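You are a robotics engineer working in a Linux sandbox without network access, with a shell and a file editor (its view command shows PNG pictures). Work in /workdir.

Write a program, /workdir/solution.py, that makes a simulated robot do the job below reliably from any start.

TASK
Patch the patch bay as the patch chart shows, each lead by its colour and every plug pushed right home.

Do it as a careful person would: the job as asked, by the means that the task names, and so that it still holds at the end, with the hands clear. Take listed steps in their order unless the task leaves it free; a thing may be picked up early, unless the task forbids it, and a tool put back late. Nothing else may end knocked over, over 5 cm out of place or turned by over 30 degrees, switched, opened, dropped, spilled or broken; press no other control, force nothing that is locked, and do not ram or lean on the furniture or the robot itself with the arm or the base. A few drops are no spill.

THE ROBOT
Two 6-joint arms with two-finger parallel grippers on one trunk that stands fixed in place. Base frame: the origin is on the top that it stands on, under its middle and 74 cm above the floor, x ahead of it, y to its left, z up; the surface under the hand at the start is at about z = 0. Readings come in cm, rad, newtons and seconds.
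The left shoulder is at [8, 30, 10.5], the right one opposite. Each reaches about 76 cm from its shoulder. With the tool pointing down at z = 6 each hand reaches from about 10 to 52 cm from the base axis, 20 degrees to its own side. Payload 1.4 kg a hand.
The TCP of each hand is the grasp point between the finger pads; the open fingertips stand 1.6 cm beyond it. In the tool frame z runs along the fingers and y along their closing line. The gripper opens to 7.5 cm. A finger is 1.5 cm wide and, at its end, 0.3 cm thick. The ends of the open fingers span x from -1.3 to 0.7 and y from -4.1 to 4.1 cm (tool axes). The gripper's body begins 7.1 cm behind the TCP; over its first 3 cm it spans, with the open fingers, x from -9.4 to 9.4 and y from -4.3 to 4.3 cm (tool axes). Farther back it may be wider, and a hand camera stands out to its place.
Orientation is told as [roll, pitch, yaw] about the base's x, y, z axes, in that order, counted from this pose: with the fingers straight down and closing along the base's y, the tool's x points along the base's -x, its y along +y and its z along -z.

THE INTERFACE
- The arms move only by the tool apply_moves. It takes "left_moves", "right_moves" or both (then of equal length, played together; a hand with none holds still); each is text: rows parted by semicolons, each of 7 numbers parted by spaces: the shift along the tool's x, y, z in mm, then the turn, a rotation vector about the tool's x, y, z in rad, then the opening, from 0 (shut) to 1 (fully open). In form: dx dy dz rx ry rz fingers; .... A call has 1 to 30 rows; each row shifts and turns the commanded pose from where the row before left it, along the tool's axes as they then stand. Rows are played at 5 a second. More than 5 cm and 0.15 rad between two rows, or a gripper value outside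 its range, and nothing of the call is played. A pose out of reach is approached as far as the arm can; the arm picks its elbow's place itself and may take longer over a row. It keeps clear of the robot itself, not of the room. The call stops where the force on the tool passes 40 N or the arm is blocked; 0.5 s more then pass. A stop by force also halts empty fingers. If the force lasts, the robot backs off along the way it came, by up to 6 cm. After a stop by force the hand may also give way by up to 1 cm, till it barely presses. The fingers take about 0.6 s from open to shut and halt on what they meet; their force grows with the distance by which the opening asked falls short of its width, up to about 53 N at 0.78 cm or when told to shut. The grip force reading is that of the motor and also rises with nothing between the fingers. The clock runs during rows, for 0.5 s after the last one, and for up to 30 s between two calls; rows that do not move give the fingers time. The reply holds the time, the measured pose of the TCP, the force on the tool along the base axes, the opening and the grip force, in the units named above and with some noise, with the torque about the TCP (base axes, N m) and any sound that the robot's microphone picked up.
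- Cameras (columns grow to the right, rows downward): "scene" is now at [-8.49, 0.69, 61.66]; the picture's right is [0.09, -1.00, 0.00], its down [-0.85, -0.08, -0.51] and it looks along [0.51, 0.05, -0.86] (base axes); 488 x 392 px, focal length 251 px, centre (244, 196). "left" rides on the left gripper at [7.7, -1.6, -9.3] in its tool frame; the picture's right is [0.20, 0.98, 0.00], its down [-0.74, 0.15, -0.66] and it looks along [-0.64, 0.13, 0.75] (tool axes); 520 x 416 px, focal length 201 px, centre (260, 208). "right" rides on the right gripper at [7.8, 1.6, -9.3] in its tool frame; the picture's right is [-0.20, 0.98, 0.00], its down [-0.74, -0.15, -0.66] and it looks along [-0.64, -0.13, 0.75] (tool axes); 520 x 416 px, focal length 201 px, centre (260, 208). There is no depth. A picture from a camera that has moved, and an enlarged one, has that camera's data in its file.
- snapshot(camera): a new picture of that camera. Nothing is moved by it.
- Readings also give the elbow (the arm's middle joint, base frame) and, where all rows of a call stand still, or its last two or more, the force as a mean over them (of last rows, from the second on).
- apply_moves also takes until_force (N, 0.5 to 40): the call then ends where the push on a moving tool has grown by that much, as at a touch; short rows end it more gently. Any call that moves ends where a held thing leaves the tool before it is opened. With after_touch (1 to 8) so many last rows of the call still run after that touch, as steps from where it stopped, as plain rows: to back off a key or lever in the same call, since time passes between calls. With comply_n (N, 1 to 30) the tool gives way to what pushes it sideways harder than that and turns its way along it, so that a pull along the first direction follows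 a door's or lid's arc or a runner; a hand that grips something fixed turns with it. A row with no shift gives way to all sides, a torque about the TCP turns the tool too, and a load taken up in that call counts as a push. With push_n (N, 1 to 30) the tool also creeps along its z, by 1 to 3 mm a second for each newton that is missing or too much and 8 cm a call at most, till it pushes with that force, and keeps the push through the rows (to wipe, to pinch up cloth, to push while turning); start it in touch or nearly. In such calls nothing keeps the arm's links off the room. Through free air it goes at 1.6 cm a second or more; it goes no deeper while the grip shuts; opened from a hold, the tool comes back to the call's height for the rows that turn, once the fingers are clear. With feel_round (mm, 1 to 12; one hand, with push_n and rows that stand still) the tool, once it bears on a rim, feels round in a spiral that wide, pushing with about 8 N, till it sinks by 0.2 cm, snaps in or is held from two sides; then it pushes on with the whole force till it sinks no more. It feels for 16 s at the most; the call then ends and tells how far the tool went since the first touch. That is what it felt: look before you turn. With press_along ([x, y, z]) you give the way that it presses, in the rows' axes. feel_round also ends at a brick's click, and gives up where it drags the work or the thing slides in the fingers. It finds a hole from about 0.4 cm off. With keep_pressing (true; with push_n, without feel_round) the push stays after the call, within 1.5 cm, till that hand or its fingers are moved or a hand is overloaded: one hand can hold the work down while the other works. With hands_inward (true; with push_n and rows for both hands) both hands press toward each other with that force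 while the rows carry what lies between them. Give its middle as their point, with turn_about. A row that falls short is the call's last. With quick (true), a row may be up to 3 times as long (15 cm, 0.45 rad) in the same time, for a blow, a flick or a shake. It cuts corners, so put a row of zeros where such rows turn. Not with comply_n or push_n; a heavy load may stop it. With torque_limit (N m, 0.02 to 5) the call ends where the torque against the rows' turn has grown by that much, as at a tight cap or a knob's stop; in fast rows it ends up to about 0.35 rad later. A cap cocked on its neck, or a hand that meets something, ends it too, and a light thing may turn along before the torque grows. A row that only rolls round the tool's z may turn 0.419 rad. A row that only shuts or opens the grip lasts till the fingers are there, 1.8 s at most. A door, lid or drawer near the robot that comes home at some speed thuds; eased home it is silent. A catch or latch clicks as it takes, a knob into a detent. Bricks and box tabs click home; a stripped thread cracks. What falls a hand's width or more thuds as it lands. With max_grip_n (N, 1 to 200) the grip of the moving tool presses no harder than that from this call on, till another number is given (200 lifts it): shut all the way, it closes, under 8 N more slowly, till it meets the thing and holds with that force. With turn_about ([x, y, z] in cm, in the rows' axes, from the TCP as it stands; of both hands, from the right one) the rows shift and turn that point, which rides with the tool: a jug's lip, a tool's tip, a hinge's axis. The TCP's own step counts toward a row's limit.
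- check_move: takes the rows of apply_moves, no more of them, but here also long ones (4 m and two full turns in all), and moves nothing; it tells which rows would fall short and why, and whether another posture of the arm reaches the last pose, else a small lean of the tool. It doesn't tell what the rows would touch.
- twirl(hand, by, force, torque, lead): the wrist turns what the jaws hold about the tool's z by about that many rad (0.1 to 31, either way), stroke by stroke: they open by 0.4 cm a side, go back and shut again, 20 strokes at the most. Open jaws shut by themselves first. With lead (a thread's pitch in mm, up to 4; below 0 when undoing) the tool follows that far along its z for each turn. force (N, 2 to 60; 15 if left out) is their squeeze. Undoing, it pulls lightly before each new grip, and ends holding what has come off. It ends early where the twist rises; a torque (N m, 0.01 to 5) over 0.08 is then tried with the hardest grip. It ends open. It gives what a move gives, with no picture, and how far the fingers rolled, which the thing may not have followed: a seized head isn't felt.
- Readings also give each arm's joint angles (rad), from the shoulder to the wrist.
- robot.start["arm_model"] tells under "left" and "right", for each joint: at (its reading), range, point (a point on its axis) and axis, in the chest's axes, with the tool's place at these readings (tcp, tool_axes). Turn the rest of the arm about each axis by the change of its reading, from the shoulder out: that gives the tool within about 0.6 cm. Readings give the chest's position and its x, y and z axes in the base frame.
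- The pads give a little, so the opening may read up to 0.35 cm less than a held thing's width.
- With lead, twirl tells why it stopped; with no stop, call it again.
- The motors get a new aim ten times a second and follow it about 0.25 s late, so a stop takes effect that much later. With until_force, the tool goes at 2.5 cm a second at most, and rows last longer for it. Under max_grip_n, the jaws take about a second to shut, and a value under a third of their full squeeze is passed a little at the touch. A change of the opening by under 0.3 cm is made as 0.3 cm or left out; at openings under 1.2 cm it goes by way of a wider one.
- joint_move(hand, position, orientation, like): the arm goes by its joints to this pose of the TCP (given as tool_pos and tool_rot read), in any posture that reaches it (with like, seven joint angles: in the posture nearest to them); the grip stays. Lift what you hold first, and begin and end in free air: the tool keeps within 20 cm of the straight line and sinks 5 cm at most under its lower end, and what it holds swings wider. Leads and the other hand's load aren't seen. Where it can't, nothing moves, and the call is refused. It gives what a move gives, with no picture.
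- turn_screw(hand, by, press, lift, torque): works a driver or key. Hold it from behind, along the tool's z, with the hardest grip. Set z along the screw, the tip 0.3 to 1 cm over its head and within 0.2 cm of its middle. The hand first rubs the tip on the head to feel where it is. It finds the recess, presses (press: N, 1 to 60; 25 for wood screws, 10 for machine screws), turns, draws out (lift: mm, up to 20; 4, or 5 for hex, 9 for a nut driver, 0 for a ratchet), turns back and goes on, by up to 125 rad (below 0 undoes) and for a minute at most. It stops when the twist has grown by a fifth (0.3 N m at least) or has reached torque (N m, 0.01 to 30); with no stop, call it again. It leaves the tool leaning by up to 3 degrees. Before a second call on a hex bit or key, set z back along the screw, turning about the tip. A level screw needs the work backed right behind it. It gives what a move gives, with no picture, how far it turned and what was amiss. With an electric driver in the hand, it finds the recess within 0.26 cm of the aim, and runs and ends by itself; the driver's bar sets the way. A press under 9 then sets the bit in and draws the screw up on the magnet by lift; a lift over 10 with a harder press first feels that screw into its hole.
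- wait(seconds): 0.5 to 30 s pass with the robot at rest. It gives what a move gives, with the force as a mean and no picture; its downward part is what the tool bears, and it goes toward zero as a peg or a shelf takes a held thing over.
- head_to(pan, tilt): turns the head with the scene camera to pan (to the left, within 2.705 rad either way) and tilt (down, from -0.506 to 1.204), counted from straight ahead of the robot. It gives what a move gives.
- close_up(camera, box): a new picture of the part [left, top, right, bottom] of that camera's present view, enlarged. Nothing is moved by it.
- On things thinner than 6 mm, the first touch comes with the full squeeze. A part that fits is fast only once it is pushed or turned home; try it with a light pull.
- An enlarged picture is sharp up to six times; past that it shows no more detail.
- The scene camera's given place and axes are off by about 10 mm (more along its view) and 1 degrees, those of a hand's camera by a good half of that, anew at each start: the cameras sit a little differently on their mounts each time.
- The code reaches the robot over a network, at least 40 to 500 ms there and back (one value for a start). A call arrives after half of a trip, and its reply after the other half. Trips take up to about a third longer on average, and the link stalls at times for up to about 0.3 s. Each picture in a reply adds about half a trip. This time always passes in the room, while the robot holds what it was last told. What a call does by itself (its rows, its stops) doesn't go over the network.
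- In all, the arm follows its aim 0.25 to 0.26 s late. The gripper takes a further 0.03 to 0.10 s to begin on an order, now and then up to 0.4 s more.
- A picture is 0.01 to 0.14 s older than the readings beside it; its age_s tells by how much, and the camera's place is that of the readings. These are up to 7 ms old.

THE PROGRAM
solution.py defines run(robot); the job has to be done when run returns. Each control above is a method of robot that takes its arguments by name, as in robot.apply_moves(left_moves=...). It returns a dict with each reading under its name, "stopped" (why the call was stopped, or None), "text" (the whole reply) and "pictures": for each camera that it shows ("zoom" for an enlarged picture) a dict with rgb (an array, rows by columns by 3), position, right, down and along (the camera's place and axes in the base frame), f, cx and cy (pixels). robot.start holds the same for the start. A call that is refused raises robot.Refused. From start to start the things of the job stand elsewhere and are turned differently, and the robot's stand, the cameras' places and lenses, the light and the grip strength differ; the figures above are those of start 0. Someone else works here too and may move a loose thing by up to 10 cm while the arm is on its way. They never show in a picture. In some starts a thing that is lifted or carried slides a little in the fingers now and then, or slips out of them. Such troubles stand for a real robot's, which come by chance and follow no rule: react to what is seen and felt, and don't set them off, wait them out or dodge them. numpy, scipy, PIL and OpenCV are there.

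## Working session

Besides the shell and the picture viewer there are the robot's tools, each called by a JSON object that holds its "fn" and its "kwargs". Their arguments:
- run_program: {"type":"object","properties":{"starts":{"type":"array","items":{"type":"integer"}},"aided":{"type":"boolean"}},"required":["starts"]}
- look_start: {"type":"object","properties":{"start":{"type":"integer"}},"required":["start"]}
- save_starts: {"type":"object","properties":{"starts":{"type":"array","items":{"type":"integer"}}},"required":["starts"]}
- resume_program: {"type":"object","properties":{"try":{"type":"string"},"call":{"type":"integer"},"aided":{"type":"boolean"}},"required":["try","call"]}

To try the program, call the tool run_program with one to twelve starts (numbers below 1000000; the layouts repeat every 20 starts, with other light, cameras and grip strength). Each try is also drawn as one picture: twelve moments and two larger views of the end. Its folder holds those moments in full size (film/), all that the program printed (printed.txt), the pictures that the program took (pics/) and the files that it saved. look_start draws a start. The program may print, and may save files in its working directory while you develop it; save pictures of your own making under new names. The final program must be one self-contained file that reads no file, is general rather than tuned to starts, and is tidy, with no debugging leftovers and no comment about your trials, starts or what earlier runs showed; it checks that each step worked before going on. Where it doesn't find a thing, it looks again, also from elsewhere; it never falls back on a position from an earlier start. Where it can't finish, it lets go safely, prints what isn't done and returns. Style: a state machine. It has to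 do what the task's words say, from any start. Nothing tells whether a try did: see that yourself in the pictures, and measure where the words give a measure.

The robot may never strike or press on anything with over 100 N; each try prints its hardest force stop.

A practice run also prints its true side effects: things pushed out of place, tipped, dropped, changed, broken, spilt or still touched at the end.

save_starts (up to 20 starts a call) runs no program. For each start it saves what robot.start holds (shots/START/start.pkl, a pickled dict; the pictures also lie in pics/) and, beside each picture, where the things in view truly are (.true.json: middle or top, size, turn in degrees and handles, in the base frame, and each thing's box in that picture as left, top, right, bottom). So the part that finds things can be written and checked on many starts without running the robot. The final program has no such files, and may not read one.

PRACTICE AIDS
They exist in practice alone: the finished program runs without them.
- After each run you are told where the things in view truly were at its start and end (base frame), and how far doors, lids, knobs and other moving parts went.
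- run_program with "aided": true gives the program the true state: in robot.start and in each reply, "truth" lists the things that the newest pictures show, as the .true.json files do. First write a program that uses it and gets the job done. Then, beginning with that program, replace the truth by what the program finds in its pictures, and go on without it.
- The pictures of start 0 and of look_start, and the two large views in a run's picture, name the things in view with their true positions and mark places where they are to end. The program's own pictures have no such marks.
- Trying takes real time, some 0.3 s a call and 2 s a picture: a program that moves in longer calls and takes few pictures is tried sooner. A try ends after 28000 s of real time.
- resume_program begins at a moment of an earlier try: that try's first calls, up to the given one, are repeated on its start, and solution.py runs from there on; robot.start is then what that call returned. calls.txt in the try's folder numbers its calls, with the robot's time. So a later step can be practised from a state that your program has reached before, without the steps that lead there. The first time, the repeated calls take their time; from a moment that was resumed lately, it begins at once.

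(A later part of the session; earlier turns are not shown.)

```bash
cd /workdir && sed -n 1,250p src/g_plan.py
```

```text
# ---------------------------------------------------------------- planning

PIN_GAP, BARREL_GAP, TIGHT_GAP, LOOKING_GAP, WIDE_GAP, LETTING_GAP = 2.2, 2.8, 2.0, 3.5, 5.0, 2.5
PIN_GRIP = TIP - 0.45                  # where along a plug the TCP stands to take its pin
HOLD = np.array([0.2, 0.0, 0.7])       # the barrel's middle in the hand that plugs it in
HOLD_ANGLE = 30                        # between that hand's fingers and the plug, in degrees
CABLE = 32.0                           # how far a plug has to go to draw all of its lead along
HELD = Plug(HOLD, np.array([np.sin(np.radians(HOLD_ANGLE)), 0, np.cos(np.radians(HOLD_ANGLE))]), 1.0)
BOARD_HALF = 19.5                      # half the width of the chart's board
TETHER = 21.0                          # how far a plug can be taken from its lead's other one
TAUT = 27.0                            # how far it can be before the lead is strained
HANG_Z = 33.0                          # the height from which a lead hangs free
DRAG = 28.0                            # how far its upper plug is then taken aside on the way down
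SPAN = 18.0                            # how far behind that the lower one comes to lie
# How far from there it may land, as (along the lead, across it, turned by), and how much each case counts.
SCATTER, SCATTER_WEIGHTS = np.array([(0, 0, 0), (-2, 5, 20), (-2, -5, -20), (5, 0, 0)]), np.array([0.35, 0.25, 0.25, 0.15])
ARCH = 10.0                            # how high over the panel a patched lead stands
BOOT = 1.4                             # how far a plug is stiff behind its barrel
PUSHES = (14, 18, 20, 22, 24)          # newtons, one for each round of rocking a plug in
WHIMS = 5000                           # the most choices that one decision has
# Balls that the robot keeps its hands out of: the arms' feet and the mast.
TRUNK = np.array([(2.9, y, 3.7, 9.8) for y in (30, -30)] + [(0, 0, z, 4.5) for z in range(4, 45, 4)])
Grasp = namedtuple('Grasp', 'cost side pose gap')
Meeting = namedtuple('Meeting', 'give yaws')


@functools.lru_cache(maxsize=None)
def finger_balls(gap):
    """Balls (x, y, z, radius) that fill the two fingers, in the tool's axes."""
    balls = []
    for depth in (0.2, 1.0, 2.0, 3.2, 4.5, 6.0, 7.5):
        radius = min(0.15 + 0.12 * depth, 1.0)
        for x in np.linspace(radius - 0.5 - 0.87 * depth, 0.7 - radius, 2 + int(0.6 * depth)):
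            balls += [(x, y * (gap / 2 + radius), FINGER_END - depth, radius) for y in (-1, 1)]
    return np.array(balls)


@functools.lru_cache(maxsize=None)
def body_balls(side):
    """The same for the gripper's rail, its motor and its camera."""
    rail = [(x, y, -8.4, 1.3) for x in (-8.1, -5, -2, 1) for y in (-4.3, -1.5, 1.5, 4.3)]
    return np.array(rail + [(-4.4, 0, -12.5, 4.0), (5, -side, -11.5, 1.2), (8.6, -1.7 * side, -10.3, 2.4)])


def plug_balls(plug):
    places = [(TIP - 0.3, PIN_RADIUS), (3.0, PIN_RADIUS), (2.0, PIN_RADIUS)]
    places += [(along, BARREL_RADIUS) for along in (1.0, 0.0, -1.0)]
    return np.array([(*(plug.centre + along * plug.axis), radius) for along, radius in places])


def moved_balls(balls, pose):
    return np.column_stack([pose.p + balls[:, :3] @ pose.R.T, balls[:, 3]])


def lowest(balls):
    return (balls[:, 2] - balls[:, 3]).min()


def apart(balls, others):
    return (np.linalg.norm(balls[:, None, :3] - others[:, :3], axis=-1) - balls[:, 3:] - others[:, 3]).min()


def rod(a, b):
    return np.column_stack([np.linspace(a, b, 10), np.full(10, 4.0)])


class Figure:
    """Balls that fill an arm whose tool is at a pose."""

    def __init__(self, side, pose, gap, held=None):
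        joints = links(side, joints_for(side, pose))[0]
        ends, shoulder = finger_balls(round(gap, 1)), SHOULDER * [1, side, 1]
        self.ends = moved_balls(ends if held is None else np.vstack([ends, plug_balls(held)]), pose)
        self.body = np.vstack([moved_balls(body_balls(side), pose), np.column_stack([joints, (6.0, 4.8, 3.5, 3.0)])])
        self.upper_arm = rod(shoulder + SHOULDER_OFFSET * unit((joints[1] - shoulder) * [1, 1, 0]), joints[0])
        self.whole = np.vstack([self.ends, self.body, self.upper_arm, rod(*joints[:2])])
        # The robot guards its own limbs against a coarser shape of the hand.
        self.guard = moved_balls(np.array([(7.8, -2.1 * side, -11.2, 2.3), (-3.0, 0, -5.3, 7.4)]), pose)

    def apart(self, other):
        return apart(self.whole, other.whole) - 2.0

    def from_trunk(self):
        return apart(self.guard, np.vstack([self.upper_arm, TRUNK]))


class Room:
    """What the hands have to keep clear of."""

    def __init__(self, arms):
        self.arms = arms
        self.bay = self.board = Pose(np.array([200.0, 0, 0]), np.eye(3))
        self.edges = []        # of the table, where the walls are
        self.seated = {}       # colour by jack, as (row, column)
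        self.loose = []        # (colour, plug)
        self.whims = np.zeros(WHIMS)

    def vary(self, setbacks):
        """Draws small costs for the choices to come, so that what has failed isn't repeated exactly."""
        self.whims = np.random.default_rng(int(2 * setbacks)).normal(0, min(0.2 * setbacks, 0.45), WHIMS)

    def mouth(self, jack):
        return self.bay.p + self.bay.R @ JACKS[jack]

    def from_bay(self, points):
        beyond = np.abs((points - self.bay.p) @ self.bay.R)[..., :2] - BAY_HALF
        beyond = np.concatenate([beyond, points[..., 2:] - PANEL_Z - 0.1], axis=-1)
        return np.linalg.norm(np.maximum(beyond, 0), axis=-1) + np.minimum(beyond.max(axis=-1), 0)

    def catch(self, plug):
        """Where a lead that runs straight back from this plug meets the bay, and how far it is under it."""
        line = plug.centre * [1, 1, 0] - np.arange(2, 17.5, 0.5)[:, None] * heading(bearing(plug.axis))
        distances = self.from_bay(line + UP)
        return line[np.argmax(distances <= max(distances.min(), 0))], 0.5 * np.sum(distances < 0.5)

    def space(self, balls):
        """The least distance of these balls from the bay, its plugs, the chart's board and the walls."""
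        points = balls[:, :3]
        distances = [self.from_bay(points)] + [np.sign(a) * (a + b * points[:, 0] - points[:, 1]) for a, b in self.edges]
        behind, along, _ = ((points - self.board.p) @ self.board.R).T
        distances.append(np.maximum(-behind, np.abs(along) - BOARD_HALF))
        for jack in self.seated:
            away = points - self.mouth(jack)
            away[:, 2] -= np.clip(away[:, 2], 0, 2 * BARREL_HALF + BOOT)
            distances.append(np.linalg.norm(away, axis=1) - BARREL_RADIUS)
        return (np.min(distances, axis=0) - balls[:, 3]).min()

    def clearance(self, side, pose, gap, held=None, floor=-9.0, alone=False):
        """How near the arm comes to anything; fingers and a held plug may go down to `floor`.

        `alone` leaves out the other arm, which will be elsewhere by then.
        """
        arm = Figure(side, pose, gap, held)
        return min(arm.from_trunk(), self.space(arm.ends), lowest(arm.ends) - floor,
                   self.space(arm.body) - 0.4, lowest(arm.body) - 2.0,
                   np.inf if alone else arm.apart(self.figure(-side)))

    def in_arches(self, side, pose):
        """How deep a hand is in the space over the bay that the patched leads arch through."""
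        balls = moved_balls(np.vstack([finger_balls(LETTING_GAP), body_balls(side)]), pose)
        return max((balls[:, 3] - self.from_bay(balls[:, :3] - ARCH * UP)).max(), 0) if self.seated else 0

    def figure(self, side):
        arm = self.arms[side]
        return Figure(side, arm.pose, arm.gap, arm.load)

    def awkwardness(self, spots, others):
        """A cost for plugs to lie at these spots: near the bay, the mast, a shoulder or other plugs, or far out."""
        costs = np.maximum(7 - self.from_bay(spots), 0) + 0.2 * np.maximum(np.abs(spots[:, 1]) - 18, 0)
        costs += np.maximum(13 - np.hypot(spots[:, 0], spots[:, 1]), 0) + np.maximum(8 - spots[:, 0], 0)
        costs += np.maximum(21 - np.hypot(spots[:, 0] - SHOULDER[0], np.abs(spots[:, 1]) - SHOULDER[1]), 0)
        for other in others:
            costs += np.maximum(6 - np.linalg.norm(spots - other.centre - other.axis, axis=1), 0)
        return costs

    def others(self, plug):
        """The loose plugs but that one."""
        return [other for _, other in self.loose if np.linalg.norm(other.centre - plug.centre) > 1.2]

    def crowding(self, pose, gap, others):
        """How near the fingers come to other plugs."""
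        return min((apart(moved_balls(finger_balls(round(gap, 1)), pose), plug_balls(other)) for other in others), default=np.inf)


def arc(side, a, b, step=3.0):
    """Poses from a, which is left out, to b, along which all joints turn evenly."""
    qa, qb = joints_for(side, a), joints_for(side, b)
    count = int(np.ceil(max(np.abs(qb - qa).max() / 0.11, np.linalg.norm(b.p - a.p) / step,
                            np.linalg.norm(rotvec(a.R.T @ b.R)) / 0.11, 1)))
    return [links(side, qa + k / count * (qb - qa))[1] for k in range(1, count)] + [b]


def sweep(side, a, b, step=3.0):
    """Poses along the line from a to b that turn the tool the way its joints can go."""
    curved = arc(side, a, b, step)
    straight = [eased(side, Pose(a.p + k / len(curved) * (b.p - a.p), pose.R)) for k, pose in enumerate(curved[:-1], 1)]
    return [pose if leeway(joints_for(side, pose)) > 0 else other for pose, other in zip(straight, curved)] + [b]


def ways_between(side, start, goal):
    """Ways that go up, across and down, from the lowest up; then ones that swing wide, in ever larger detours."""
    for crossing, level in itertools.product((sweep, arc), (0, 7, 9, 11, 13, 15.5, 18, 21, 25)):
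        if not 0 < level < min(start.p[2], goal.p[2]):
            up, down = (eased(side, shifted(pose, UP * (level - pose.p[2]))) if level > pose.p[2] else pose
                        for pose in (start, goal))
            yield sweep(side, start, up) * (up is not start), crossing(side, up, down), sweep(side, down, goal) * (down is not goal)
    middle, random = (joints_for(side, start) + joints_for(side, goal)) / 2, np.random.default_rng(0)
    for spread in np.linspace(0.1, 0.6, 80):
        via = pose_at(side, middle + spread * random.normal(size=6))
        if leeway(joints_for(side, via)) > 0.04:
            yield [], arc(side, start, via) + arc(side, via, goal), []


def routes(room, arm, start, goal, alone=False):
    """Ways to a pose: the clear ones that also shun the patched leads, then the nearly clear ones."""
    def clearance(pose):
        return room.clearance(arm.side, pose, max(arm.gap, arm.opening * STROKE), arm.load, 1.0, alone)

    def brushing(pose):
        """How much deeper the hand is among the patched leads than it has to be so near the way's ends."""
        needed = max(depth - 0.25 * flat_distance(pose.p, end.p) for end, depth in ends)
        return max(room.in_arches(arm.side, pose) - max(needed, 0) - 1, 0)

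    ends = [(end, room.in_arches(arm.side, end)) for end in (start, goal)]
    wanted, tight = min(1.5, clearance(start) - 0.2, clearance(goal) - 0.2), []
    for up, across, down in ways_between(arm.side, start, goal):
        poses = up + across + down
        least, excess = min(clearance(pose) for pose in poses), max(brushing(pose) for pose in poses)
        if least >= wanted and clearance(across[len(across) // 2]) >= min(1.5, wanted + 1) and not excess:
            yield poses
        elif least > min(wanted - 0.8, 0.3):
            tight.append((0.02 * len(poses) + 0.2 * excess - min(least, 1.5), poses))
    yield from (poses for _, poses in sorted(tight, key=lambda way: way[0]))


def route(room, arm, start, goal, alone=False, allowed=lambda way: True):
    """The first of those ways that is allowed."""
    ways = []
    for way in itertools.islice(routes(room, arm, start, goal, alone), 12):
        if allowed(way):
            return way
        ways.append(way)
    if not ways:
        raise Setback(f'there is no clear way for the {arm.hand} arm')
    return ways[0]


def in_step(ways):
    """Ways for both hands, one of them held back so that they stay apart and don't strain the lead between them."""
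    ways = {arm: [arm.pose, *poses] for arm, poses in ways.items()}
    figures = [[Figure(arm.side, pose, 1.3, arm.load) for pose in poses] for arm, poses in ways.items()]
    rears = [[rear(placed(arm.load, pose)) for pose in poses] for arm, poses in ways.items()]
    counts = np.array([len(poses) for poses in ways.values()])

    def beats(delay, slowed):
        """How far along its way each hand is after each row. The one that has less to go may be slowed to arrive last."""
        delays = np.maximum([delay, -delay], 0)
        rows = (counts + delays).max()
        paces = (counts - 1) / (rows - 1 - delays) if slowed else 1
        return np.clip((np.arange(1, rows)[:, None] - delays) * paces, 0, counts - 1)

    def merit(timing):
        pairs = np.rint(beats(*timing)).astype(int)
        gap = min(figures[0][i].apart(figures[1][j]) for i, j in pairs)
        slack = TAUT - max(np.linalg.norm(rears[0][i] - rears[1][j]) for i, j in pairs)
        return min(gap, 3) + 0.5 * min(slack, 8) + 2 * min(gap, slack, 0.5) - 0.02 * abs(timing[0])

    best = beats(*max(itertools.product(range(1 - counts[0], counts[1]), (True, False)), key=merit))
    return {arm: [between(poses[int(k)], poses[int(np.ceil(k))], k % 1) for k in order]
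            for (arm, poses), order in zip(ways.items(), best.T)}
```

```bash
cd /workdir && sed -n 250,495p src/g_plan.py
```

```text
            for (arm, poses), order in zip(ways.items(), best.T)}


def parked(side):
    """Where an arm is out of the scene camera's way. Its elbow then stands out behind, so it mustn't swing."""
    return Pose(np.array([26.0, 30.0 * side, 32.0]), tool_axes(0, 65))


def ready(side):
    """Where an arm goes into and out of its parked pose."""
    return Pose(np.array([29.0, 28.0 * side, 20.0]), tool_axes(0, 20))


def across_plug(plug, along, ahead, pitch, roll):
    """The tool's pose with the fingertips just past a lying plug's axis, `along` cm from the barrel's middle.

    The camera is on the pin's side if `ahead` is 1, and on the cable's side if it is -1.
    """
    x = ahead * plug.axis
    z = unit(x * x[2] - UP)
    axes = turn(np.radians(roll) * x) @ np.column_stack([x, np.cross(z, x), z]) @ turn([0, -np.radians(pitch), 0])
    pose = Pose(plug.centre + along * plug.axis - 0.9 * axes[:, 2], axes)
    return shifted(pose, UP * max(-0.1 - lowest(moved_balls(finger_balls(0.6), pose)), 0))


def best_grasp(room, plug, sides, by_pin, least=0.2):
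    """The best way to take a lying plug by its pin, or else by its barrel; None if there is none."""
    if by_pin:
        ways = itertools.product([PIN_GAP], [PIN_GRIP], [1], (0, 6, -6, -12), (0, 10, -10, 20, -20))
    else:
        ways = itertools.product((BARREL_GAP, TIGHT_GAP), [0.3], (1, -1), range(-30, 31, 15), (0, 17, -17))
    others, found = room.others(plug), []
    for whim, (gap, *way) in zip(room.whims, ways):
        pose = across_plug(plug, *way)
        above = shifted(pose, -2.5 * pose.R[:, 2])
        for side in sides:
            free = min(leeway(joints_for(side, pose)), leeway(joints_for(side, above)))
            if free < 0.04:
                continue
            clear = min(room.clearance(side, pose, gap), room.clearance(side, above, gap) + 0.4, room.crowding(pose, gap, others) + 0.5)
            # The fingertips may graze the bay's wall to get in behind a barrel.
            if not by_pin and room.from_bay(pose.p) < 3:
                clear += 0.8
            if clear > least:
                cost = (0.03 * (abs(way[2]) + abs(way[3])) + 0.4 * (gap == TIGHT_GAP) - 4 * min(free, 0.25)
                        - 1.5 * min(clear, 1.6) + 0.02 * flat_distance(pose.p, SHOULDER * [1, side, 1]) + 0.5 * whim)
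                # Fingers that lean over the barrel leave little room for those of the other hand.
                cost += 0.1 * by_pin * max(-way[2], 0)
                found.append(Grasp(cost, side, pose, gap))
    return min(found, key=lambda grasp: grasp.cost, default=None)


def way_out(room, side, start, held, catch):
    """Poses that draw all of a lead out from where it is caught under the bay.

    The pull is steep: that takes the bay's weight off the cable, where a flat one would drag the bay along.
    """
    plug, best = placed(held, start), (-np.inf, [start])
    for whim, (swing, rise) in zip(room.whims, itertools.product(range(-75, 76, 15), (0.8, 1.2, 1.8, 2.6))):
        way = heading(bearing(plug.axis) + swing)
        outward = room.from_bay(catch + 5 * way + UP) - room.from_bay(catch + UP)
        path, end = [start], catch + (CABLE + 4) * unit(way + rise * UP)
        for pose in steps(start, shifted(start, end - plug.centre), 1.8, 1):
            pose = eased(side, Pose(pose.p, about_z(np.clip(swing, -5 * len(path), 5 * len(path))) @ start.R))
            if (leeway(joints_for(side, pose)) < 0.04 or pose.p[0] < 8
                    or room.clearance(side, pose, 1.3, held) < min(0.4 * len(path), 1.5)):
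                break
            path.append(pose)
        merit = np.linalg.norm(path[-1].p - catch) - 0.02 * abs(swing) - abs(rise - 1.5) + 0.8 * outward + 3 * whim
        best = max(best, (merit, path), key=lambda item: item[0])
    return best[1]


def resting_pose(room, side, pose, held, pickers, anchor, reach):
    """Where a hand can lay its plug down so that one of the pickers can take its pin; None if nowhere."""
    now = placed(held, pose)
    others = room.others(now)
    spots = np.mgrid[16:42:2.0, -36:37:2.0, 0.7:1].reshape(3, -1).T
    costs = 0.1 * np.linalg.norm(spots - now.centre, axis=1) + room.awkwardness(spots, others) + room.whims[:len(spots)]
    costs += 0.8 * np.maximum(np.linalg.norm((spots - anchor)[:, :2], axis=1) - reach, 0)
    turns = sorted(range(-170, 180, 20), key=abs)
    ways = sorted((cost + 0.008 * abs(a), k, a) for k, cost in enumerate(costs) if cost < costs.min() + 6 for a in turns)
    slope = np.degrees(np.arctan2(held.axis[2], abs(held.axis[0]))) * np.sign(held.axis[0])
    for _, k, angle in ways[:3000]:
        lying = Plug(spots[k], heading(bearing(now.axis) + angle), 1.0)
        pick = across_plug(lying, PIN_GRIP, 1, 0, 0)
        if not any(leeway(joints_for(s, pick)) > 0.2 and room.clearance(s, pick, PIN_GAP, alone=True) > 3 for s in pickers):
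            continue
        for pitch in sorted(range(-30, 31, 10), key=lambda a: abs(a + slope))[:3]:
            axes = tool_axes(bearing(-np.sign(held.axis[0]) * lying.axis), pitch)
            lay = Pose(lying.centre - axes @ held.centre, axes)
            lay = shifted(lay, UP * (0.25 - lowest(moved_balls(np.vstack([finger_balls(1.3), plug_balls(held)]), lay))))
            if (min(leeway(joints_for(side, shifted(lay, UP * z))) for z in (0, 2.5)) > 0.06
                    and room.clearance(side, lay, BARREL_GAP, held) > 1 and room.crowding(lay, BARREL_GAP, others) > 0.5):
                return lay
    return None


def barrel_hold(plug, yaw, angle=HOLD_ANGLE):
    """The pose in which a hand that comes along a bearing holds an upright plug for plugging it in."""
    level = unit(heading(yaw) - plug.axis * (heading(yaw) @ plug.axis))
    cos, sin = np.cos(np.radians(angle)), np.sin(np.radians(angle))
    x, z = sin * plug.axis - cos * level, cos * plug.axis + sin * level
    axes = np.column_stack([x, np.cross(z, x), z])
    return Pose(plug.centre - axes @ HOLD, axes)


def stand_off(hold, distance):
    """A pose from which the open fingers come sideways onto an upright barrel."""
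    return shifted(hold, distance * hold.R @ unit([0.77, 0, -0.64]))


def backed_off(pose):
    return shifted(pose, pose.R @ [1.0, 0, -7.0])


def meeting(room, side, held, end, tethered, discord):
    """Where a hand that holds a pin offers the plug, and along which bearings the other hand tries to take it.

    The cable, whose other plug is at `end`, should neither be slack enough to loop round nor lean toward the taker.
    By the taker's readings the plug will be off by `discord`.
    """
    lean = np.degrees(np.arctan2(held.axis[2], held.axis[0]))
    places = itertools.product(range(14, 31, 2), range(-15, 16, 3), (12, 13.5, 15, 17, 19), (0, -12, 12), (85, 70, 55))
    ways = []
    for whim, (x, y, z, swing, across) in zip(room.whims, places):
        place, yaw = np.array([x, y, z], float), swing + across * side
        distance, from_bay = flat_distance(place, end), room.from_bay(place * [1, 1, 0])
        cost = (0.3 * z + 0.06 * abs(x - 21) + 0.04 * abs(swing) + 0.02 * (85 - across) + whim
                + 1.8 * max(0.42 - heading(yaw) @ heading(bearing(end - place)), 0))
        if tethered:
            cost += 0.5 * max(distance - TETHER + 3, 0) + 0.1 * max(TETHER - 6 - distance, 0) + 0.02 * abs(y) + 0.12 * max(4 - from_bay, 0)
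        else:
            cost += 0.15 * max(SPAN - distance, 0) + 0.03 * abs(y - 6 * side) + 0.2 * max(9 - from_bay, 0)
        ways.append((cost, place, swing, yaw + side * np.array([0, 15, 30 if across < 80 else -15])))
    for _, place, swing, yaws in sorted(ways, key=lambda way: way[0]):
        give = Pose(place, tool_axes(swing - 90 * side, 75 - lean))
        hold = shifted(barrel_hold(placed(held, give), yaws[0]), discord)
        poses = [(side, give), (side, backed_off(give)), (-side, hold), (-side, stand_off(hold, 5))]
        if all(leeway(joints_for(s, pose)) > 0.15 and room.clearance(s, pose, LOOKING_GAP, alone=True) > 1.8 for s, pose in poses):
            return Meeting(give, yaws)
    raise Setback('there is no room to hand the plug over')


def laying_stops(room, arm, spot, away, pickers):
    """Poses in which a hand hangs its lead `away` from a spot, has let it down, and has dragged it there; and their cost."""
    def fits(pose, least=1.8):
        return leeway(joints_for(arm.side, pose)) > 0.05 * least and room.clearance(arm.side, pose, 1.3, arm.load) > least

    def poses(place, yaws, pitches):
        turns = (tool_axes(-arm.side * yaw, pitch) for pitch in pitches for yaw in yaws)
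        return filter(fits, (Pose(place - axes @ HOLD, axes) for axes in turns))

    def cost(end):
        """A cable that leans toward its loose plug lets that lie flat; but the other hand needs room there."""
        figure = Figure(arm.side, end, 1.3, arm.load)
        return placed(arm.load, end).axis @ away + 0.4 * max(2.5 - min(figure.apart(picker) for picker in pickers), 0)

    for hang in itertools.islice(poses(spot * [1, 1, 0] + DRAG * away + HANG_Z * UP, (70, 85, 55), (50, 60)), 1):
        lows = list(poses(spot + 0.45 * DRAG * away, (30, 55, 80), (15, 30)))
        for end in sorted(poses(spot, (15, 40, 65, 90), (0, 15, 30, 45)), key=cost)[:2] if lows else ():
            low = min(lows, key=lambda pose: sum(np.sum(rotvec(pose.R.T @ other.R) ** 2) for other in (hang, end)))
            if all(fits(pose, 0.8) for a, b in ((hang, low), (low, end)) for pose in sweep(arm.side, a, b)[::-2]):
                return cost(end), (hang, low, end)
    return np.inf, None


def drawing_way(room, arm, others, last):
    """Where a hand goes to lay its lead out for the other hand, and the axes of the laid lead.

    `last` is how the loose plug lay in those axes the last time, if at all: a lead keeps its bend.
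    """
    side, grid = arm.side, np.mgrid[12:33:2.0, -27:28:3.0, 45:136:15].reshape(3, -1).T
    spots, aways = grid * [1, 1, 0] + BARREL_RADIUS * UP, heading(-side * grid[:, 2])
    hoisted = np.linspace(arm.pose.p * [1, 1, 0] + UP, spots + DRAG * aways, 8)
    dragged = room.from_bay(np.linspace(hoisted[-1], spots, 12)).min(axis=0)
    landings = SCATTER + (SPAN, 0, 0) if last is None else 0.5 * SCATTER + (*last.centre[:2], bearing(last.axis))
    ends = [spots + along * aways + across * np.cross(UP, aways) for along, across, _ in landings]
    costs = (SCATTER_WEIGHTS @ [room.awkwardness(places, others) for places in ends] + 0.1 * np.maximum(12 - room.from_bay(ends[0]), 0)
             + 0.5 * np.maximum(4.5 - np.minimum(room.from_bay(hoisted[2:]).min(axis=0), dragged), 0) + 0.01 * np.abs(grid[:, 2] - 90)
             + 0.03 * np.linalg.norm(hoisted[-1] - hoisted[0], axis=1) + room.whims[:len(spots)])
    best = (np.inf,)
    for k in [k for k in np.argsort(costs) if dragged[k] > 1.5 and flat_distance(ends[0][k], SHOULDER * [1, -side, 1]) < 48]:
        if costs[k] > best[0]:
            break
        picks = [across_plug(Plug(places[k], about_z(swing) @ aways[k], 0.0), PIN_GRIP, 1, 0, 0) for places, swing in zip(ends, landings[:, 2])]
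        eases = np.array([min(12 * leeway(joints_for(-side, pick)), room.clearance(-side, pick, PIN_GAP, alone=True)) for pick in picks])
        costs[k] += (6 if last is None else 12) * SCATTER_WEIGHTS @ ramp(eases, 1.2, -1.2)
        if costs[k] < best[0] and eases[0] > -0.6:
            cost, stops = laying_stops(room, arm, spots[k] + 6.4 * UP, aways[k], [Figure(-side, pick, PIN_GAP) for pick in picks])
            best = min(best, (costs[k] + cost, stops, Pose(spots[k], about_z(bearing(aways[k])))), key=lambda way: way[0])
    return best[1:]


def waiting_pose(room, arm, poses):
    """Where a hand waits with a lead's second pin while the other takes the first plug to these poses."""
    other = room.arms[-arm.side]
    figures = [Figure(other.side, pose, LETTING_GAP, other.load) for pose in poses]
    rears = np.array([rear(placed(other.load, pose)) for pose in poses])
    ways = [(0.0, arm.pose)]
    for angle, distance, z, pitch in itertools.product(range(75, 181, 15), range(14, 31, 2), (12, 15, 18), (0, 25, 50)):
        place = rears[-1] * [1, 1, 0] + distance * heading(arm.side * angle) + z * UP
        ways.append((0.015 * abs(angle - 120) + 0.01 * abs(pitch - 25) + 0.1 * abs(z - 13),
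                     Pose(place, tool_axes(arm.side * (angle - 180), pitch))))
    spans = [np.linalg.norm(rear(placed(arm.load, pose)) - rears, axis=1).max() for _, pose in ways]
    for k in np.argsort([cost + 0.25 * abs(span - TETHER + 2) for (cost, _), span in zip(ways, spans)]):
        pose = ways[k][1]
        if (spans[k] < TETHER + 2 and leeway(joints_for(arm.side, pose)) > 0.1
                and room.clearance(arm.side, pose, PIN_GAP, arm.load, 6.0, alone=True) > 2
                and all(figure.apart(Figure(arm.side, pose, PIN_GAP, arm.load)) > 3 for figure in figures)):
            return pose
    raise Setback('there is no room for both hands')


def over_jack(panel, jack, held, yaw, height):
    """The tool's pose that has the held plug square to the panel, its tip at a height over a jack."""
    level = unit(UP - held.axis * held.axis[2])
    across = heading(yaw) @ panel.R.T
    axes = (np.column_stack([-panel.R[:, 2], across, np.cross(across, panel.R[:, 2])])
            @ np.array([held.axis, level, np.cross(held.axis, level)]))
    return Pose(panel.p + panel.R @ (JACKS[jack] + height * UP) - axes @ (held.centre + TIP * held.axis), axes)


def plugging_way(room, arm, jack, held=HELD):
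    """How well a hand reaches and sees a jack, and the bearing, counted on the bay, along which it does."""
    mouth = room.mouth(jack)
    empty = np.array([room.mouth(other) for other in np.ndindex(2, 6) if other not in room.seated])

    def merit(yaw):
        home, over, high = (over_jack(room.bay, jack, held, yaw, height) for height in (-PIN_LENGTH, 0.7, 4.0))
        frees, q = np.array([leeway(joints_for(arm.side, pose)) for pose in (home, over, high)]), joints_for(arm.side, home)
        pushing = Figure(arm.side, pose_at(arm.side, q + arm.give(q, -PUSHES[-1] * UP)), 1.3)
        view = arm.lens.placed(over)
        sight = np.linspace(mouth, view.eye, 12)[2:8]
        unhidden = min((flat_distance(point, room.mouth(other)) for point in sight for other in room.seated), default=2.0)
        return (10 * min(frees.min(), 0.35) + 3 * min(frees[0], 0.5) - 8 * np.sum(frees < 0.04) + min(pushing.from_trunk(), 1.5)
                + 2 * min(room.clearance(arm.side, home, LETTING_GAP, alone=True), 1.2)
                + 0.25 * min(view.shows(empty, 20).sum(), 7) + 1.5 * min(unhidden, 1.6) - 0.01 * abs(yaw + 15 * arm.side)
                + 0.7 * room.whims[yaw])

    return max((merit(yaw), yaw) for yaw in range(-55, 56, 5))
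```

```bash
cd /workdir && sed -n 1,175p src/h_eyes.py
```

```text
# ---------------------------------------------------------------- looking

HEAD_TILT = 0.95
DOTS_Z, BOARD_LEAN = 13.5, 0.45                     # the height of the chart's lower dots, and its board's lean in rad
ALL_ROUND = heading(np.arange(0, 360, 7.5))
HELD_AXES = heading(np.arange(10, 60, 7))[:, [1, 2, 0]]    # how a plug can lie between the pads
FINGER_TIP = np.array([0.45, 0.12, FINGER_END])     # the corner that the camera sees, beyond half the gap


def level_pose(pose):
    return Pose(np.array([*pose.p[:2], PANEL_Z]), about_z(bearing(pose.R[:, 0])))


def fan(axis, about, degrees):
    return turn(np.radians(degrees)[:, None] * about) @ axis


class Head:
    """The scene camera, set level by the bay's panel."""

    def __init__(self, link, tilt):
        self.link = link
        link.robot.head_to(pan=0.0, tilt=tilt)
        picture = link.picture('scene')
        self.tone = white_balance(picture)
        self.lens = View(picture, self.tone)
        self.shift, self.rotation = np.zeros(3), np.eye(3)

    def look(self, points=None, margin=0, pixels=None):
        if points is not None:
            pixels = self.lens.project(points)
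        box = None if pixels is None else zoom_box(self.lens, pixels, margin)
        return View(self.link.picture('scene', box), self.tone).move(self.shift, self.rotation)

    def look_at_bay(self, bay):
        corners = np.array([[x, y, 0] for x in (-9, 9) for y in (-16, 16)])
        return self.look(bay.p + corners @ bay.R.T)

    def find_bay(self, print_, patches, last=None):
        """The panel's pose and the view that shows it."""
        for anew in (last is None, True):
            if anew:
                poses = [Pose(np.array([32, 0, PANEL_Z]), about_z(a)) for a in range(-45, 46, 3)]
                last = search_panel(self.look(), print_, poses, 16)[0]
            view = self.look_at_bay(last)
            poses = [Pose(last.p, about_z(a) @ last.R) for a in (-3, 0, 3)]
            panel, worth = locate_panel(view, print_, poses, 6, (2, 0.03), patches)
            note('scene bay', panel.p, round(bearing(panel.R[:, 0]), 1), round(worth, 1))  #DBG
            if worth > 6:
                return panel, view
        raise Setback("the bay isn't in view")

    def set_level(self, panel):
        self.rotation = turn_onto(panel.R[:, 2], UP)
        middle = self.lens.eye + self.rotation @ (panel.p - self.lens.eye)
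        self.shift = UP * (PANEL_Z - middle[2])
        self.lens.move(self.shift, self.rotation)
        return level_pose(Pose(middle, self.rotation @ panel.R))

    def read_chart(self):
        """The chart, and the pose of its board, which leans back."""
        middle = chart_middle(self.lens)
        for half in (70, 95, 55):
            view = self.look(pixels=[middle + [15, 0]], margin=np.array([half, 1]))
            found = read_chart(view)
            if found:
                dots = view.on_plane(found[1][1], DOTS_Z * UP)
                return found[0], Pose(dots.mean(axis=0), about_z(bearing(dots[0] - dots[-1]) - 90) @ turn([0, BOARD_LEAN, 0]))
        raise Setback("the chart can't be read")


def lying_plugs(view, room, colour, near=None, reach=np.inf):
    """Plugs of a colour that lie on the table, in a view."""
    def hidden(points):
        """Whether the line of sight to these points passes through a hand that holds a plug, a plugged-in plug or the bay."""
        behind, sights = np.zeros(len(points), bool), unit(points - view.eye)
        for side, arm in room.arms.items():
            if arm.load is not None:
                for ball in np.vstack([room.figure(side).body, plug_balls(placed(arm.load, arm.pose)) + [0, 0, 0, 1.2]]):
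                    behind |= np.linalg.norm(np.cross(sights, ball[:3] - view.eye), axis=1) < 0.9 * ball[3]
        for z in (*np.arange(1.0, 11.1), PANEL_Z):
            on_way = points + (view.eye - points) * ((z - points[:, 2:]) / (view.eye[2] - points[:, 2:]))
            behind |= (z <= PANEL_Z) & (room.from_bay(on_way * [1, 1, 0] + UP) < -0.6)
            for jack, plugged in room.seated.items():
                if plugged == colour and z > PANEL_Z:
                    behind |= np.linalg.norm((on_way - room.mouth(jack))[:, :2], axis=1) < 1.4
        return behind

    def allowed(points):
        fits = (room.from_bay(points) > -0.05) & (points[:, 0] > 4) & (points[:, 0] < 54)
        return fits & (np.linalg.norm((points - middle)[:, :2], axis=1) < reach) & ~hidden(points)

    middle = np.array([*(room.bay.p if near is None else near)[:2], BARREL_RADIUS])
    return best_apart(find_plugs(view, colour, middle, UP, ALL_ROUND, allowed))


def best_apart(plugs):
    """The plugs by their score, without those that repeat a better one."""
    kept = []
    for plug in sorted(plugs, key=lambda plug: -plug.score):
        if all(flat_distance(plug.centre, other.centre) > 1.3 for other in kept):
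            kept.append(plug)
    return kept


def calibrate(arm):
    """Finds where the hand's camera really sits, by where it shows the fingertips at two openings."""
    views, tips = [], []
    for gap in (STROKE, 2.5):
        arm.grip(gap)
        views.append(arm.look([FINGER_TIP * [1, 0, 1]], 5.0))
        tips.append([FINGER_TIP * [1, y, 1] + [0, y * arm.gap / 2, 0] for y in (-1, 1)])
    down = unit(views[0].project(FINGER_TIP - [0.5, 0, 1]) - views[0].project(FINGER_TIP))
    seen = [(view, tip, pixel) for view, other, pair in zip(views, views[::-1], tips)
            for tip, pixel in zip(pair, finger_tips(view, other, down))]
    mark(views[1], 'fingers', points=[p for _, _, p in seen])  #DBG
    if len(seen) < 4:
        return False
    fit = least_squares(lambda x: np.concatenate([view.project(tip - x) - pixel for view, tip, pixel in seen]),
                        np.zeros(3), loss='soft_l1')
    note('mount', arm.hand, fit.x, fit.fun)  #DBG
    if np.abs(fit.fun).max() > 5 or np.linalg.norm(fit.x) > 2.5:
        return False
    arm.mount = arm.mount + fit.x
    return True


def rest_height(axes):
    """How high the barrel's middle is when a plug with that axis rests on its barrel or on its tip."""
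    return np.maximum(BARREL_RADIUS + BARREL_HALF * np.abs(axes[..., 2]), PIN_RADIUS - TIP * axes[..., 2])


def match_lying(view, colour, guess, reach):
    """The pose of a plug near a guess in a close view. Its cable may hold its rear up."""
    def unlikely(centres, axes):
        return 0.02 * (centres[:, 2] - rest_height(axes)) ** 2 + 0.05 * np.abs(axes[:, 2]) + 0.2 * np.maximum(axes[:, 2], 0)

    level = fan(heading(bearing(guess.axis)), UP, np.arange(-42, 43, 6))
    found = find_plugs(view, colour, guess.centre, UP, np.vstack([level, unit(level - 0.35 * UP), -level]),
                       lambda points: np.linalg.norm(points - guess.centre, axis=1) < reach, 0.15, 0.3)
    like, fits = view.likeness(colour), []
    for rough, slope, ahead, lift in itertools.product(found[:2], (0, 0.2, 0.5), (0, 0.5), (-0.3, 0.7)):
        axis = unit(heading(bearing(rough.axis)) - slope * UP)
        centre = view.on_plane(view.project(rough.centre + ahead * rough.axis), UP * (rest_height(axis) + lift))
        if rough.score > 0.6 * found[0].score:
            fits.append(match_plug(view, like, Plug(centre, axis, 0.0), unlikely))
    best = max(fits, key=lambda plug: plug.score - 0.03 * flat_distance(plug.centre, guess.centre), default=None)
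    if best is not None and colour == 'white':
        backward = (unit(heading(bearing(-best.axis)) - slope * UP) for slope in (0, 0.25, 0.5))
        best = max([best, *(match_plug(view, like, Plug(best.centre, axis, 0.0), unlikely) for axis in backward)],
                   key=lambda plug: plug.score + 0.15 * (gleam(view, plug) - gleam(view, plug._replace(axis=-plug.axis))))
    note('lying', [round(p.score, 2) for p in fits], best and (best.centre, best.axis))  #DBG
    mark(view, 'lying', [best] if best else [], guess=guess, colour=colour)  #DBG
    if best is None or best.score < 0.4:
        return None
    return best._replace(centre=np.array([*best.centre[:2], rest_height(best.axis)]))


def sight_lying(arm, colour, guess):
    """A lying plug's pose from a hand's close look."""
    expected = within(guess, arm.pose)
    return match_lying(arm.look([expected.centre + 0.8 * expected.axis], 4.4).placed(arm.pose), colour, guess, 2.4)


def match_offered(view, colour, guess, reach):
    """The pose of an upright plug within `reach` of a guess, in a close view; None if none shows clearly."""
    def unlikely(centres, axes):
        """How the plug leans toward the camera is left for last, as it shows least."""
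        return 0.04 * np.sum((centres - guess.centre) ** 2, axis=1) / reach ** 2 + 1 - axes @ guess.axis + 1.5 * ((axes - guess.axis) @ sight) ** 2

    like, sight = view.likeness(colour, upright=True), unit(guess.centre - view.eye)
    aside = unit(np.cross(sight, guess.axis))
    grid = np.mgrid[-reach:reach:0.15, -reach:reach:0.3, -12:13:6].reshape(3, -1).T
    centres, axes = guess.centre + grid[:, :2] @ [aside, np.cross(aside, sight)], fan(guess.axis, sight, grid[:, 2])
    logs = cv2.GaussianBlur(view.logs, (0, 0), 0.09 * view.f / np.linalg.norm(guess.centre - view.eye))
```

```bash
cd /workdir && cat src/f_arm.py; sed -n 236,250p src/k_job.py; cat src/x_debug.py
```

```text
# ---------------------------------------------------------------- the arms

FINGERS_DOWN = np.diag([-1.0, 1.0, -1.0])
SHOULDER, SHOULDER_OFFSET = np.array([6.0, 30.0, 10.5]), 2.0
UPPER_ARM, FOREARM, FOREARM_BEND = 26.4, np.hypot(24.5, 6.0), np.arctan2(6.0, 24.5)
WRIST, WRIST_MOTOR = 7.4, 6.8
TCP_FROM_WRIST = np.array([4.395, 0.0, 16.63])
LOWEST = np.array([-2.583, -1.536, 0.035, -1.536, 0.035, -2.059])
HIGHEST = np.array([3.019, 2.059, 3.054, 1.536, 3.107, 2.059])
SLACK = np.array([4.5, 13, 10, 8, 8, 8]) / 1000        # how far friction keeps a joint behind its aim, rad
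STIFFNESS = np.array([80, 80, 80, 10, 10, 10])         # N m / rad
STROKE, FINGER_END = 7.5, 1.6


class Setback(Exception):
    """A step didn't work. Its `strikes` tell how little use it is to try again with the plugs held as they are."""

    def __init__(self, message, strikes=1):
        super().__init__(message)
        self.strikes = strikes


class Snag(Setback):
    """A hand is held back on its way."""


def tool_axes(yaw, pitch):
    """Fingers that point along a bearing, `pitch` degrees up from straight down."""
    return about_z(yaw) @ turn([0, -np.radians(pitch), 0]) @ FINGERS_DOWN


def shifted(pose, shift):
    return Pose(pose.p + shift, pose.R)


def placed(plug, pose):
    """A plug that is told in a pose's axes, in the base frame."""
    return Plug(pose.p + pose.R @ plug.centre, pose.R @ plug.axis, plug.score)


def within(plug, pose):
    return Plug((plug.centre - pose.p) @ pose.R, plug.axis @ pose.R, plug.score)


def between(a, b, share):
    return Pose(a.p + share * (b.p - a.p), a.R @ turn(share * rotvec(a.R.T @ b.R)))


def steps(a, b, length, angle):
    """Poses from a, which is left out, to b, no farther apart than given."""
    count = int(np.ceil(max(np.linalg.norm(b.p - a.p) / length, np.linalg.norm(rotvec(a.R.T @ b.R)) / angle, 1)))
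    return [between(a, b, k / count) for k in range(1, count + 1)]


def joints_for(side, pose):
    """Joint angles for a pose of the left (1) or right (-1) tool; those of the stretched arm if it is too far."""
    x, z = pose.R[:, 0], pose.R[:, 2]
    wrist = pose.p - pose.R @ TCP_FROM_WRIST - SHOULDER * [1, side, 1]
    azimuth = np.arctan2(wrist[1], wrist[0])
    out = np.array([np.cos(azimuth), np.sin(azimuth), 0])
    dip = np.arctan2(-z[2], z @ out)
    r, h = wrist @ out - SHOULDER_OFFSET - WRIST * np.cos(dip), wrist[2] + WRIST * np.sin(dip)
    span = np.hypot(r, h)
    rise = np.arctan2(h, r) + np.arccos(min((span ** 2 + UPPER_ARM ** 2 - FOREARM ** 2) / (2 * span * UPPER_ARM), 1))
    fore = FOREARM_BEND - np.arctan2(h - UPPER_ARM * np.sin(rise), r - UPPER_ARM * np.cos(rise))
    under = -np.sin(dip) * out - np.cos(dip) * UP
    roll = np.arctan2(-pose.R[:, 1] @ under, x @ under)
    swing = np.arcsin(np.clip(z[1] * out[0] - z[0] * out[1], -1, 1))
    return np.array([-side * azimuth, np.pi / 2 - rise, fore + rise, dip - fore, np.pi / 2 + side * swing, -side * roll])


def leeway(q):
    """How far the joints stay from their ends and the elbow from being stretched, in rad."""
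    return min((q - LOWEST).min(), (HIGHEST - q).min(), q[2] - FOREARM_BEND - 0.3)


def links(side, q):
    """The places of the elbow, the forearm's end, the wrist and its motor, and the tool's pose, at these joint angles."""
    out = np.array([np.cos(q[0]), -side * np.sin(q[0]), 0])

    def ray(rise):
        return np.cos(rise) * out + np.sin(rise) * UP

    fore = q[1] + q[2] - np.pi / 2
    dip, swing, roll = fore + q[3], side * (q[4] - np.pi / 2), -side * q[5]
    elbow = SHOULDER * [1, side, 1] + SHOULDER_OFFSET * out + UPPER_ARM * ray(np.pi / 2 - q[1])
    end = elbow + FOREARM * ray(FOREARM_BEND - fore)
    wrist = end + WRIST * ray(-dip)
    z = np.cos(swing) * ray(-dip) + np.sin(swing) * np.array([-out[1], out[0], 0])
    under = ray(-dip - np.pi / 2)
    x = np.cos(roll) * under + np.sin(roll) * np.cross(z, under)
    axes = np.column_stack([x, np.cross(z, x), z])
    return (elbow, end, wrist, wrist - WRIST_MOTOR * under), Pose(wrist + axes @ TCP_FROM_WRIST, axes)


def pose_at(side, q):
    return links(side, np.clip(q, LOWEST + 0.005, HIGHEST - 0.005))[1]


def eased(side, pose):
    """The pose, leaned toward or away from the shoulder as little as it takes to be within reach."""
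    level = unit(np.cross(UP, pose.p - SHOULDER * [1, side, 1]))
    leaned = (Pose(pose.p, turn(np.radians(a) * level) @ pose.R) for a in sorted(range(-45, 46, 3), key=abs))
    return next((other for other in leaned if leeway(joints_for(side, other)) > 0.04), pose)


class Link:
    """The robot, its latest readings and the moves of one arm or both."""

    def __init__(self, robot):
        self.robot, self.readings = robot, robot.start
        self.snapped = False   # whether a snap has been heard since this was last cleared
        # What a step may raise when it fails, or when a picture makes no sense.
        self.troubles = (Setback, robot.Refused, ValueError, cv2.error)

    def listen(self, reply):
        self.snapped |= 'snap' in re.findall(r'\w+', reply['text'])
        return reply

    def play(self, moves, free=True):
        """Sends each arm through its aims, one a row. Unless the way should be free, it just ends where the arm can't go on."""
        moves = {arm: [aim for a, b in zip([arm.aim, *aims], aims) for aim in steps(a, b, 4.8, 0.145)]
                 for arm, aims in moves.items()}
        count = max(len(aims) for aims in moves.values())
        for first in range(0, count, 30):
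            parts = {arm: (aims + aims[-1:] * count)[first:min(first + 30, count)] for arm, aims in moves.items()}
            self.readings = self.listen(self.robot.apply_moves(**{arm.key: arm.rows(aims) for arm, aims in parts.items()}))
            short = re.search(r'out of reach\D*(\d+)', self.readings['text'])
            stop = self.readings['stopped'] or ('out of reach' if short else '')
            for arm, aims in parts.items():
                arm.aim = aims[-1]
                note_move(arm, self.readings)  #DBG
                if stop:
                    arm.aim = aims[:int(short[1])][-1] if short and not free else arm.pose
            if not free and (short or 'force' in stop):
                return
            if stop:
                raise Setback(f'a move was cut short: {stop}')

    def follow(self, ways, free=True, push=None):
        """Takes each arm's tool through its poses. `push` is a force for it to bear on what it meets."""
        self.play({arm: arm.aims(poses, push) for arm, poses in ways.items()}, free)
        for arm in ways if free else ():
            if np.linalg.norm(arm.aim.p - arm.pose.p) > 4.5:
                arm.relax()
                raise Snag(f'something holds the {arm.hand} hand back', 2)
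            q = joints_for(arm.side, arm.pose)
            lag = np.clip(joints_for(arm.side, arm.aim) - q, -1.3 * SLACK, 1.3 * SLACK)
            arm.aim = links(arm.side, q + lag)[1]

    def picture(self, camera, box=None):
        if box is None:
            return self.listen(self.robot.snapshot(camera=camera))['pictures'][camera]
        return self.listen(self.robot.close_up(camera=camera, box=box))['pictures']['zoom']


def zoom_box(view, pixels, margin):
    """A box of the picture's shape that holds these pixels, or as many of them as the picture does."""
    low = np.clip(np.min(pixels, axis=0) - margin, 0, view.size)
    high = np.clip(np.max(pixels, axis=0) + margin, 0, view.size)
    half = view.size / 2 * np.clip(np.max((high - low) / view.size), 1 / 6, 1)
    middle = np.clip((low + high) / 2, half, view.size - half)
    return [int(x) for x in (*(middle - half), *(middle + half))]


class Arm:
    """One arm with its camera. Aims lead the wanted poses by the joints' friction and give."""

    def __init__(self, link, hand):
        self.link, self.hand, self.key, self.side = link, hand, f'{hand}_moves', 1 if hand == 'left' else -1
        self.aim, self.opening = self.pose, 1.0
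        self.load = None       # the plug in the fingers, in the tool's axes
        picture = link.readings['pictures'][hand]
        self.tone = white_balance(picture)
        self.lens = View(picture).within(self.pose)
        self.mount = np.zeros(3)

    @property
    def pose(self):
        position, angles = (self.link.readings[f'{self.hand}_tool_{key}'] for key in ('pos', 'rot'))
        return Pose(np.array(position), Rotation.from_euler('xyz', angles).as_matrix() @ FINGERS_DOWN)

    @property
    def gap(self):
        return self.link.readings[f'{self.hand}_finger_gap']

    def look(self, points=None, margin=0.0):
        """A view in the tool's axes; enlarged around these points of it, with a margin in cm, if any."""
        box = None
        if points is not None:
            points = np.atleast_2d(points) - self.mount
            scale = self.lens.f / np.linalg.norm(points[0] - self.lens.eye)
            box = zoom_box(self.lens, self.lens.project(points), margin * scale)
        view = View(self.link.picture(self.hand, box), self.tone)
        view.eye, view.axes = self.lens.eye + self.mount, self.lens.axes
        return view

    def rows(self, aims):
        """The text that takes the commanded pose through these aims."""
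        rows = ([*10 * (b.p - a.p) @ a.R, *rotvec(a.R.T @ b.R), self.opening] for a, b in zip([self.aim, *aims], aims))
        return ';'.join(' '.join(f'{x:.5f}' for x in row) for row in rows)

    def reaches(self, poses):
        """Whether the robot lets the tool go through these poses."""
        some = poses[::-1][::-(-len(poses) // 30)][::-1]
        return 'every row is in reach' in self.link.robot.check_move(**{self.key: self.rows(some)})['text']

    def aims(self, poses, push):
        """What to ask of the arm for the tool to go through these poses."""
        path = np.array([joints_for(self.side, pose) for pose in (self.pose, *poses)])
        aims = []
        for k in range(1, len(path)):
            lead = SLACK * np.tanh((path[min(k + 2, len(path) - 1)] - path[max(k - 3, 0)]) / 0.002)
            if push is not None:
                lead = self.give(path[k], push)
            aims.append(pose_at(self.side, path[k] + lead))
        return aims + aims[-1:]

    def follow(self, poses, free=True, push=None):
        self.link.follow({self: poses}, free, push)

    def give(self, q, force):
        """How far each joint gives way under a force at the TCP."""
        here = links(self.side, q)[1].p
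        levers = np.array([links(self.side, q + step)[1].p - here for step in 1e-5 * np.eye(6)]) / 1e-3
        return levers @ force / STIFFNESS

    def glide(self, pose, step=1.5, free=True):
        """A straight move at `step` cm a row."""
        self.follow(steps(self.pose, pose, step, 0.06 * step), free=free)

    def settle(self, pose):
        """A short move that is repeated till the tool is there."""
        for _ in range(4):
            self.glide(pose, 0.7)
            if np.linalg.norm(self.pose.p - pose.p) < 0.4:
                return

    def swing_to(self, pose):
        """Goes to a pose in any posture that reaches it."""
        angles = Rotation.from_matrix(pose.R @ FINGERS_DOWN).as_euler('xyz')
        self.link.readings = self.link.robot.joint_move(hand=self.hand, position=list(pose.p), orientation=list(angles))
        self.aim = self.pose

    def relax(self):
        """Takes off any push."""
        self.link.play({self: steps(self.aim, self.pose, 2.0, 0.08)}, free=False)

    def grip(self, gap):
        self.opening = min(gap / STROKE, 1.0)
        self.link.play({self: [self.aim] * 2}, free=False)


                                if colour != 'white' or sample(view.grey, view.project(plug.centre)) > -0.58])
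            self.room.loose += [(colour, plug) for plug in plugs if self.may_be(colour, plug)][:len(self.open_jacks(colour))]
        for view in views: mark(view, 'survey', [p for _, p in self.room.loose], whole=True)  #DBG
        note('loose', [(c[0], p.centre.round(1).tolist(), round(bearing(p.axis)), round(p.score, 2)) for c, p in self.room.loose])  #DBG

    def may_be(self, colour, plug):
        """Whether a plug that seems to lie there can be the loose one of its lead."""
        if colour == self.colour and self.taker.load is not None:
            return flat_distance(plug.centre, self.taker.pose.p) < CABLE
        jack = self.plugged_jack(colour)
        return jack is None or flat_distance(plug.centre, self.room.mouth(jack)) < CABLE

    def find_catches(self):
        """Notes which of the leads that lie as they were found run under the bay."""
        for colour in set(self.chart) - set(self.sides):


import os, pickle
np.set_printoptions(precision=2, suppress=True, linewidth=250)
_LOG = None
_N = [0]
def _fmt(x):
    if isinstance(x, (float, np.floating)): return '%.2f' % x
    if isinstance(x, (tuple, list)): return '(' + ' '.join(_fmt(y) for y in x) + ')'
    return str(x)
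def note(*a):
    global _LOG
    if _LOG is None: _LOG = open('log.txt', 'w')
    _LOG.write(' '.join(_fmt(x) for x in a) + '\n'); _LOG.flush()
def note_move(arm, r):
    ex = [l[:160] for l in r['text'].split('\n') if not l.startswith(('clock', 'left_', 'right_', 'chest', 'head', 'left joints', 'right joints'))]
    note('  mv', '%.1f' % r['clock'], arm.hand[0], arm.pose.p, 'lag', arm.aim.p - arm.pose.p, 'F', np.round(r[arm.hand + '_force']).astype(int), 'gap', arm.gap, *ex)
def mark(view, tag, plugs=(), panel=None, mouth=None, points=(), whole=False, **extra):
    im = np.clip(view.rgb[:, :, ::-1] * 1.35, 0, 255).astype(np.uint8).copy(); col = (255, 255, 0)
    ip = lambda p: tuple(int(np.clip(round(x * 16), -1e6, 1e6)) for x in p)
    for p in plugs:
        for pr in (BARREL, PIN):
            c, _ = outline(view, pr, p.centre, p.axis); cv2.polylines(im, [np.round(c * 16).astype(np.int32)], True, col, 1, cv2.LINE_AA, 4)
    if panel is not None:
        for j in JACKS.reshape(-1, 3):
            c = view.project(panel.p + (j + 0.33 * heading(np.arange(0, 360, 30))) @ panel.R.T)
            cv2.polylines(im, [np.round(np.clip(c, -9999, 9999) * 16).astype(np.int32)], True, (255, 0, 255), 1, cv2.LINE_AA, 4)
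    for p in points: cv2.circle(im, ip(p), 40, col, 1, cv2.LINE_AA, 4)
    _N[0] += 1
    plain = lambda x: [plain(y) for y in x] if isinstance(x, (list, tuple)) else x
    pickle.dump(dict(rgb=view.rgb.astype(np.uint8), position=view.eye, right=view.axes[0], down=view.axes[1], along=view.axes[2], f=view.f, cx=view.middle[0] + 0.5, cy=view.middle[1] + 0.5,
                     tone=log_colours(view.rgb[:9, :9])[2, 2] - view.logs[2, 2], plugs=plain(plugs), panel=plain(panel), **{k: plain(v) for k, v in extra.items()}), open('m%03d_%s.pkl' % (_N[0], tag), 'wb'))
    cv2.imwrite('m%03d_%s.jpg' % (_N[0], tag), im, [cv2.IMWRITE_JPEG_QUALITY, 88]); note('  pic', _N[0], tag)
```

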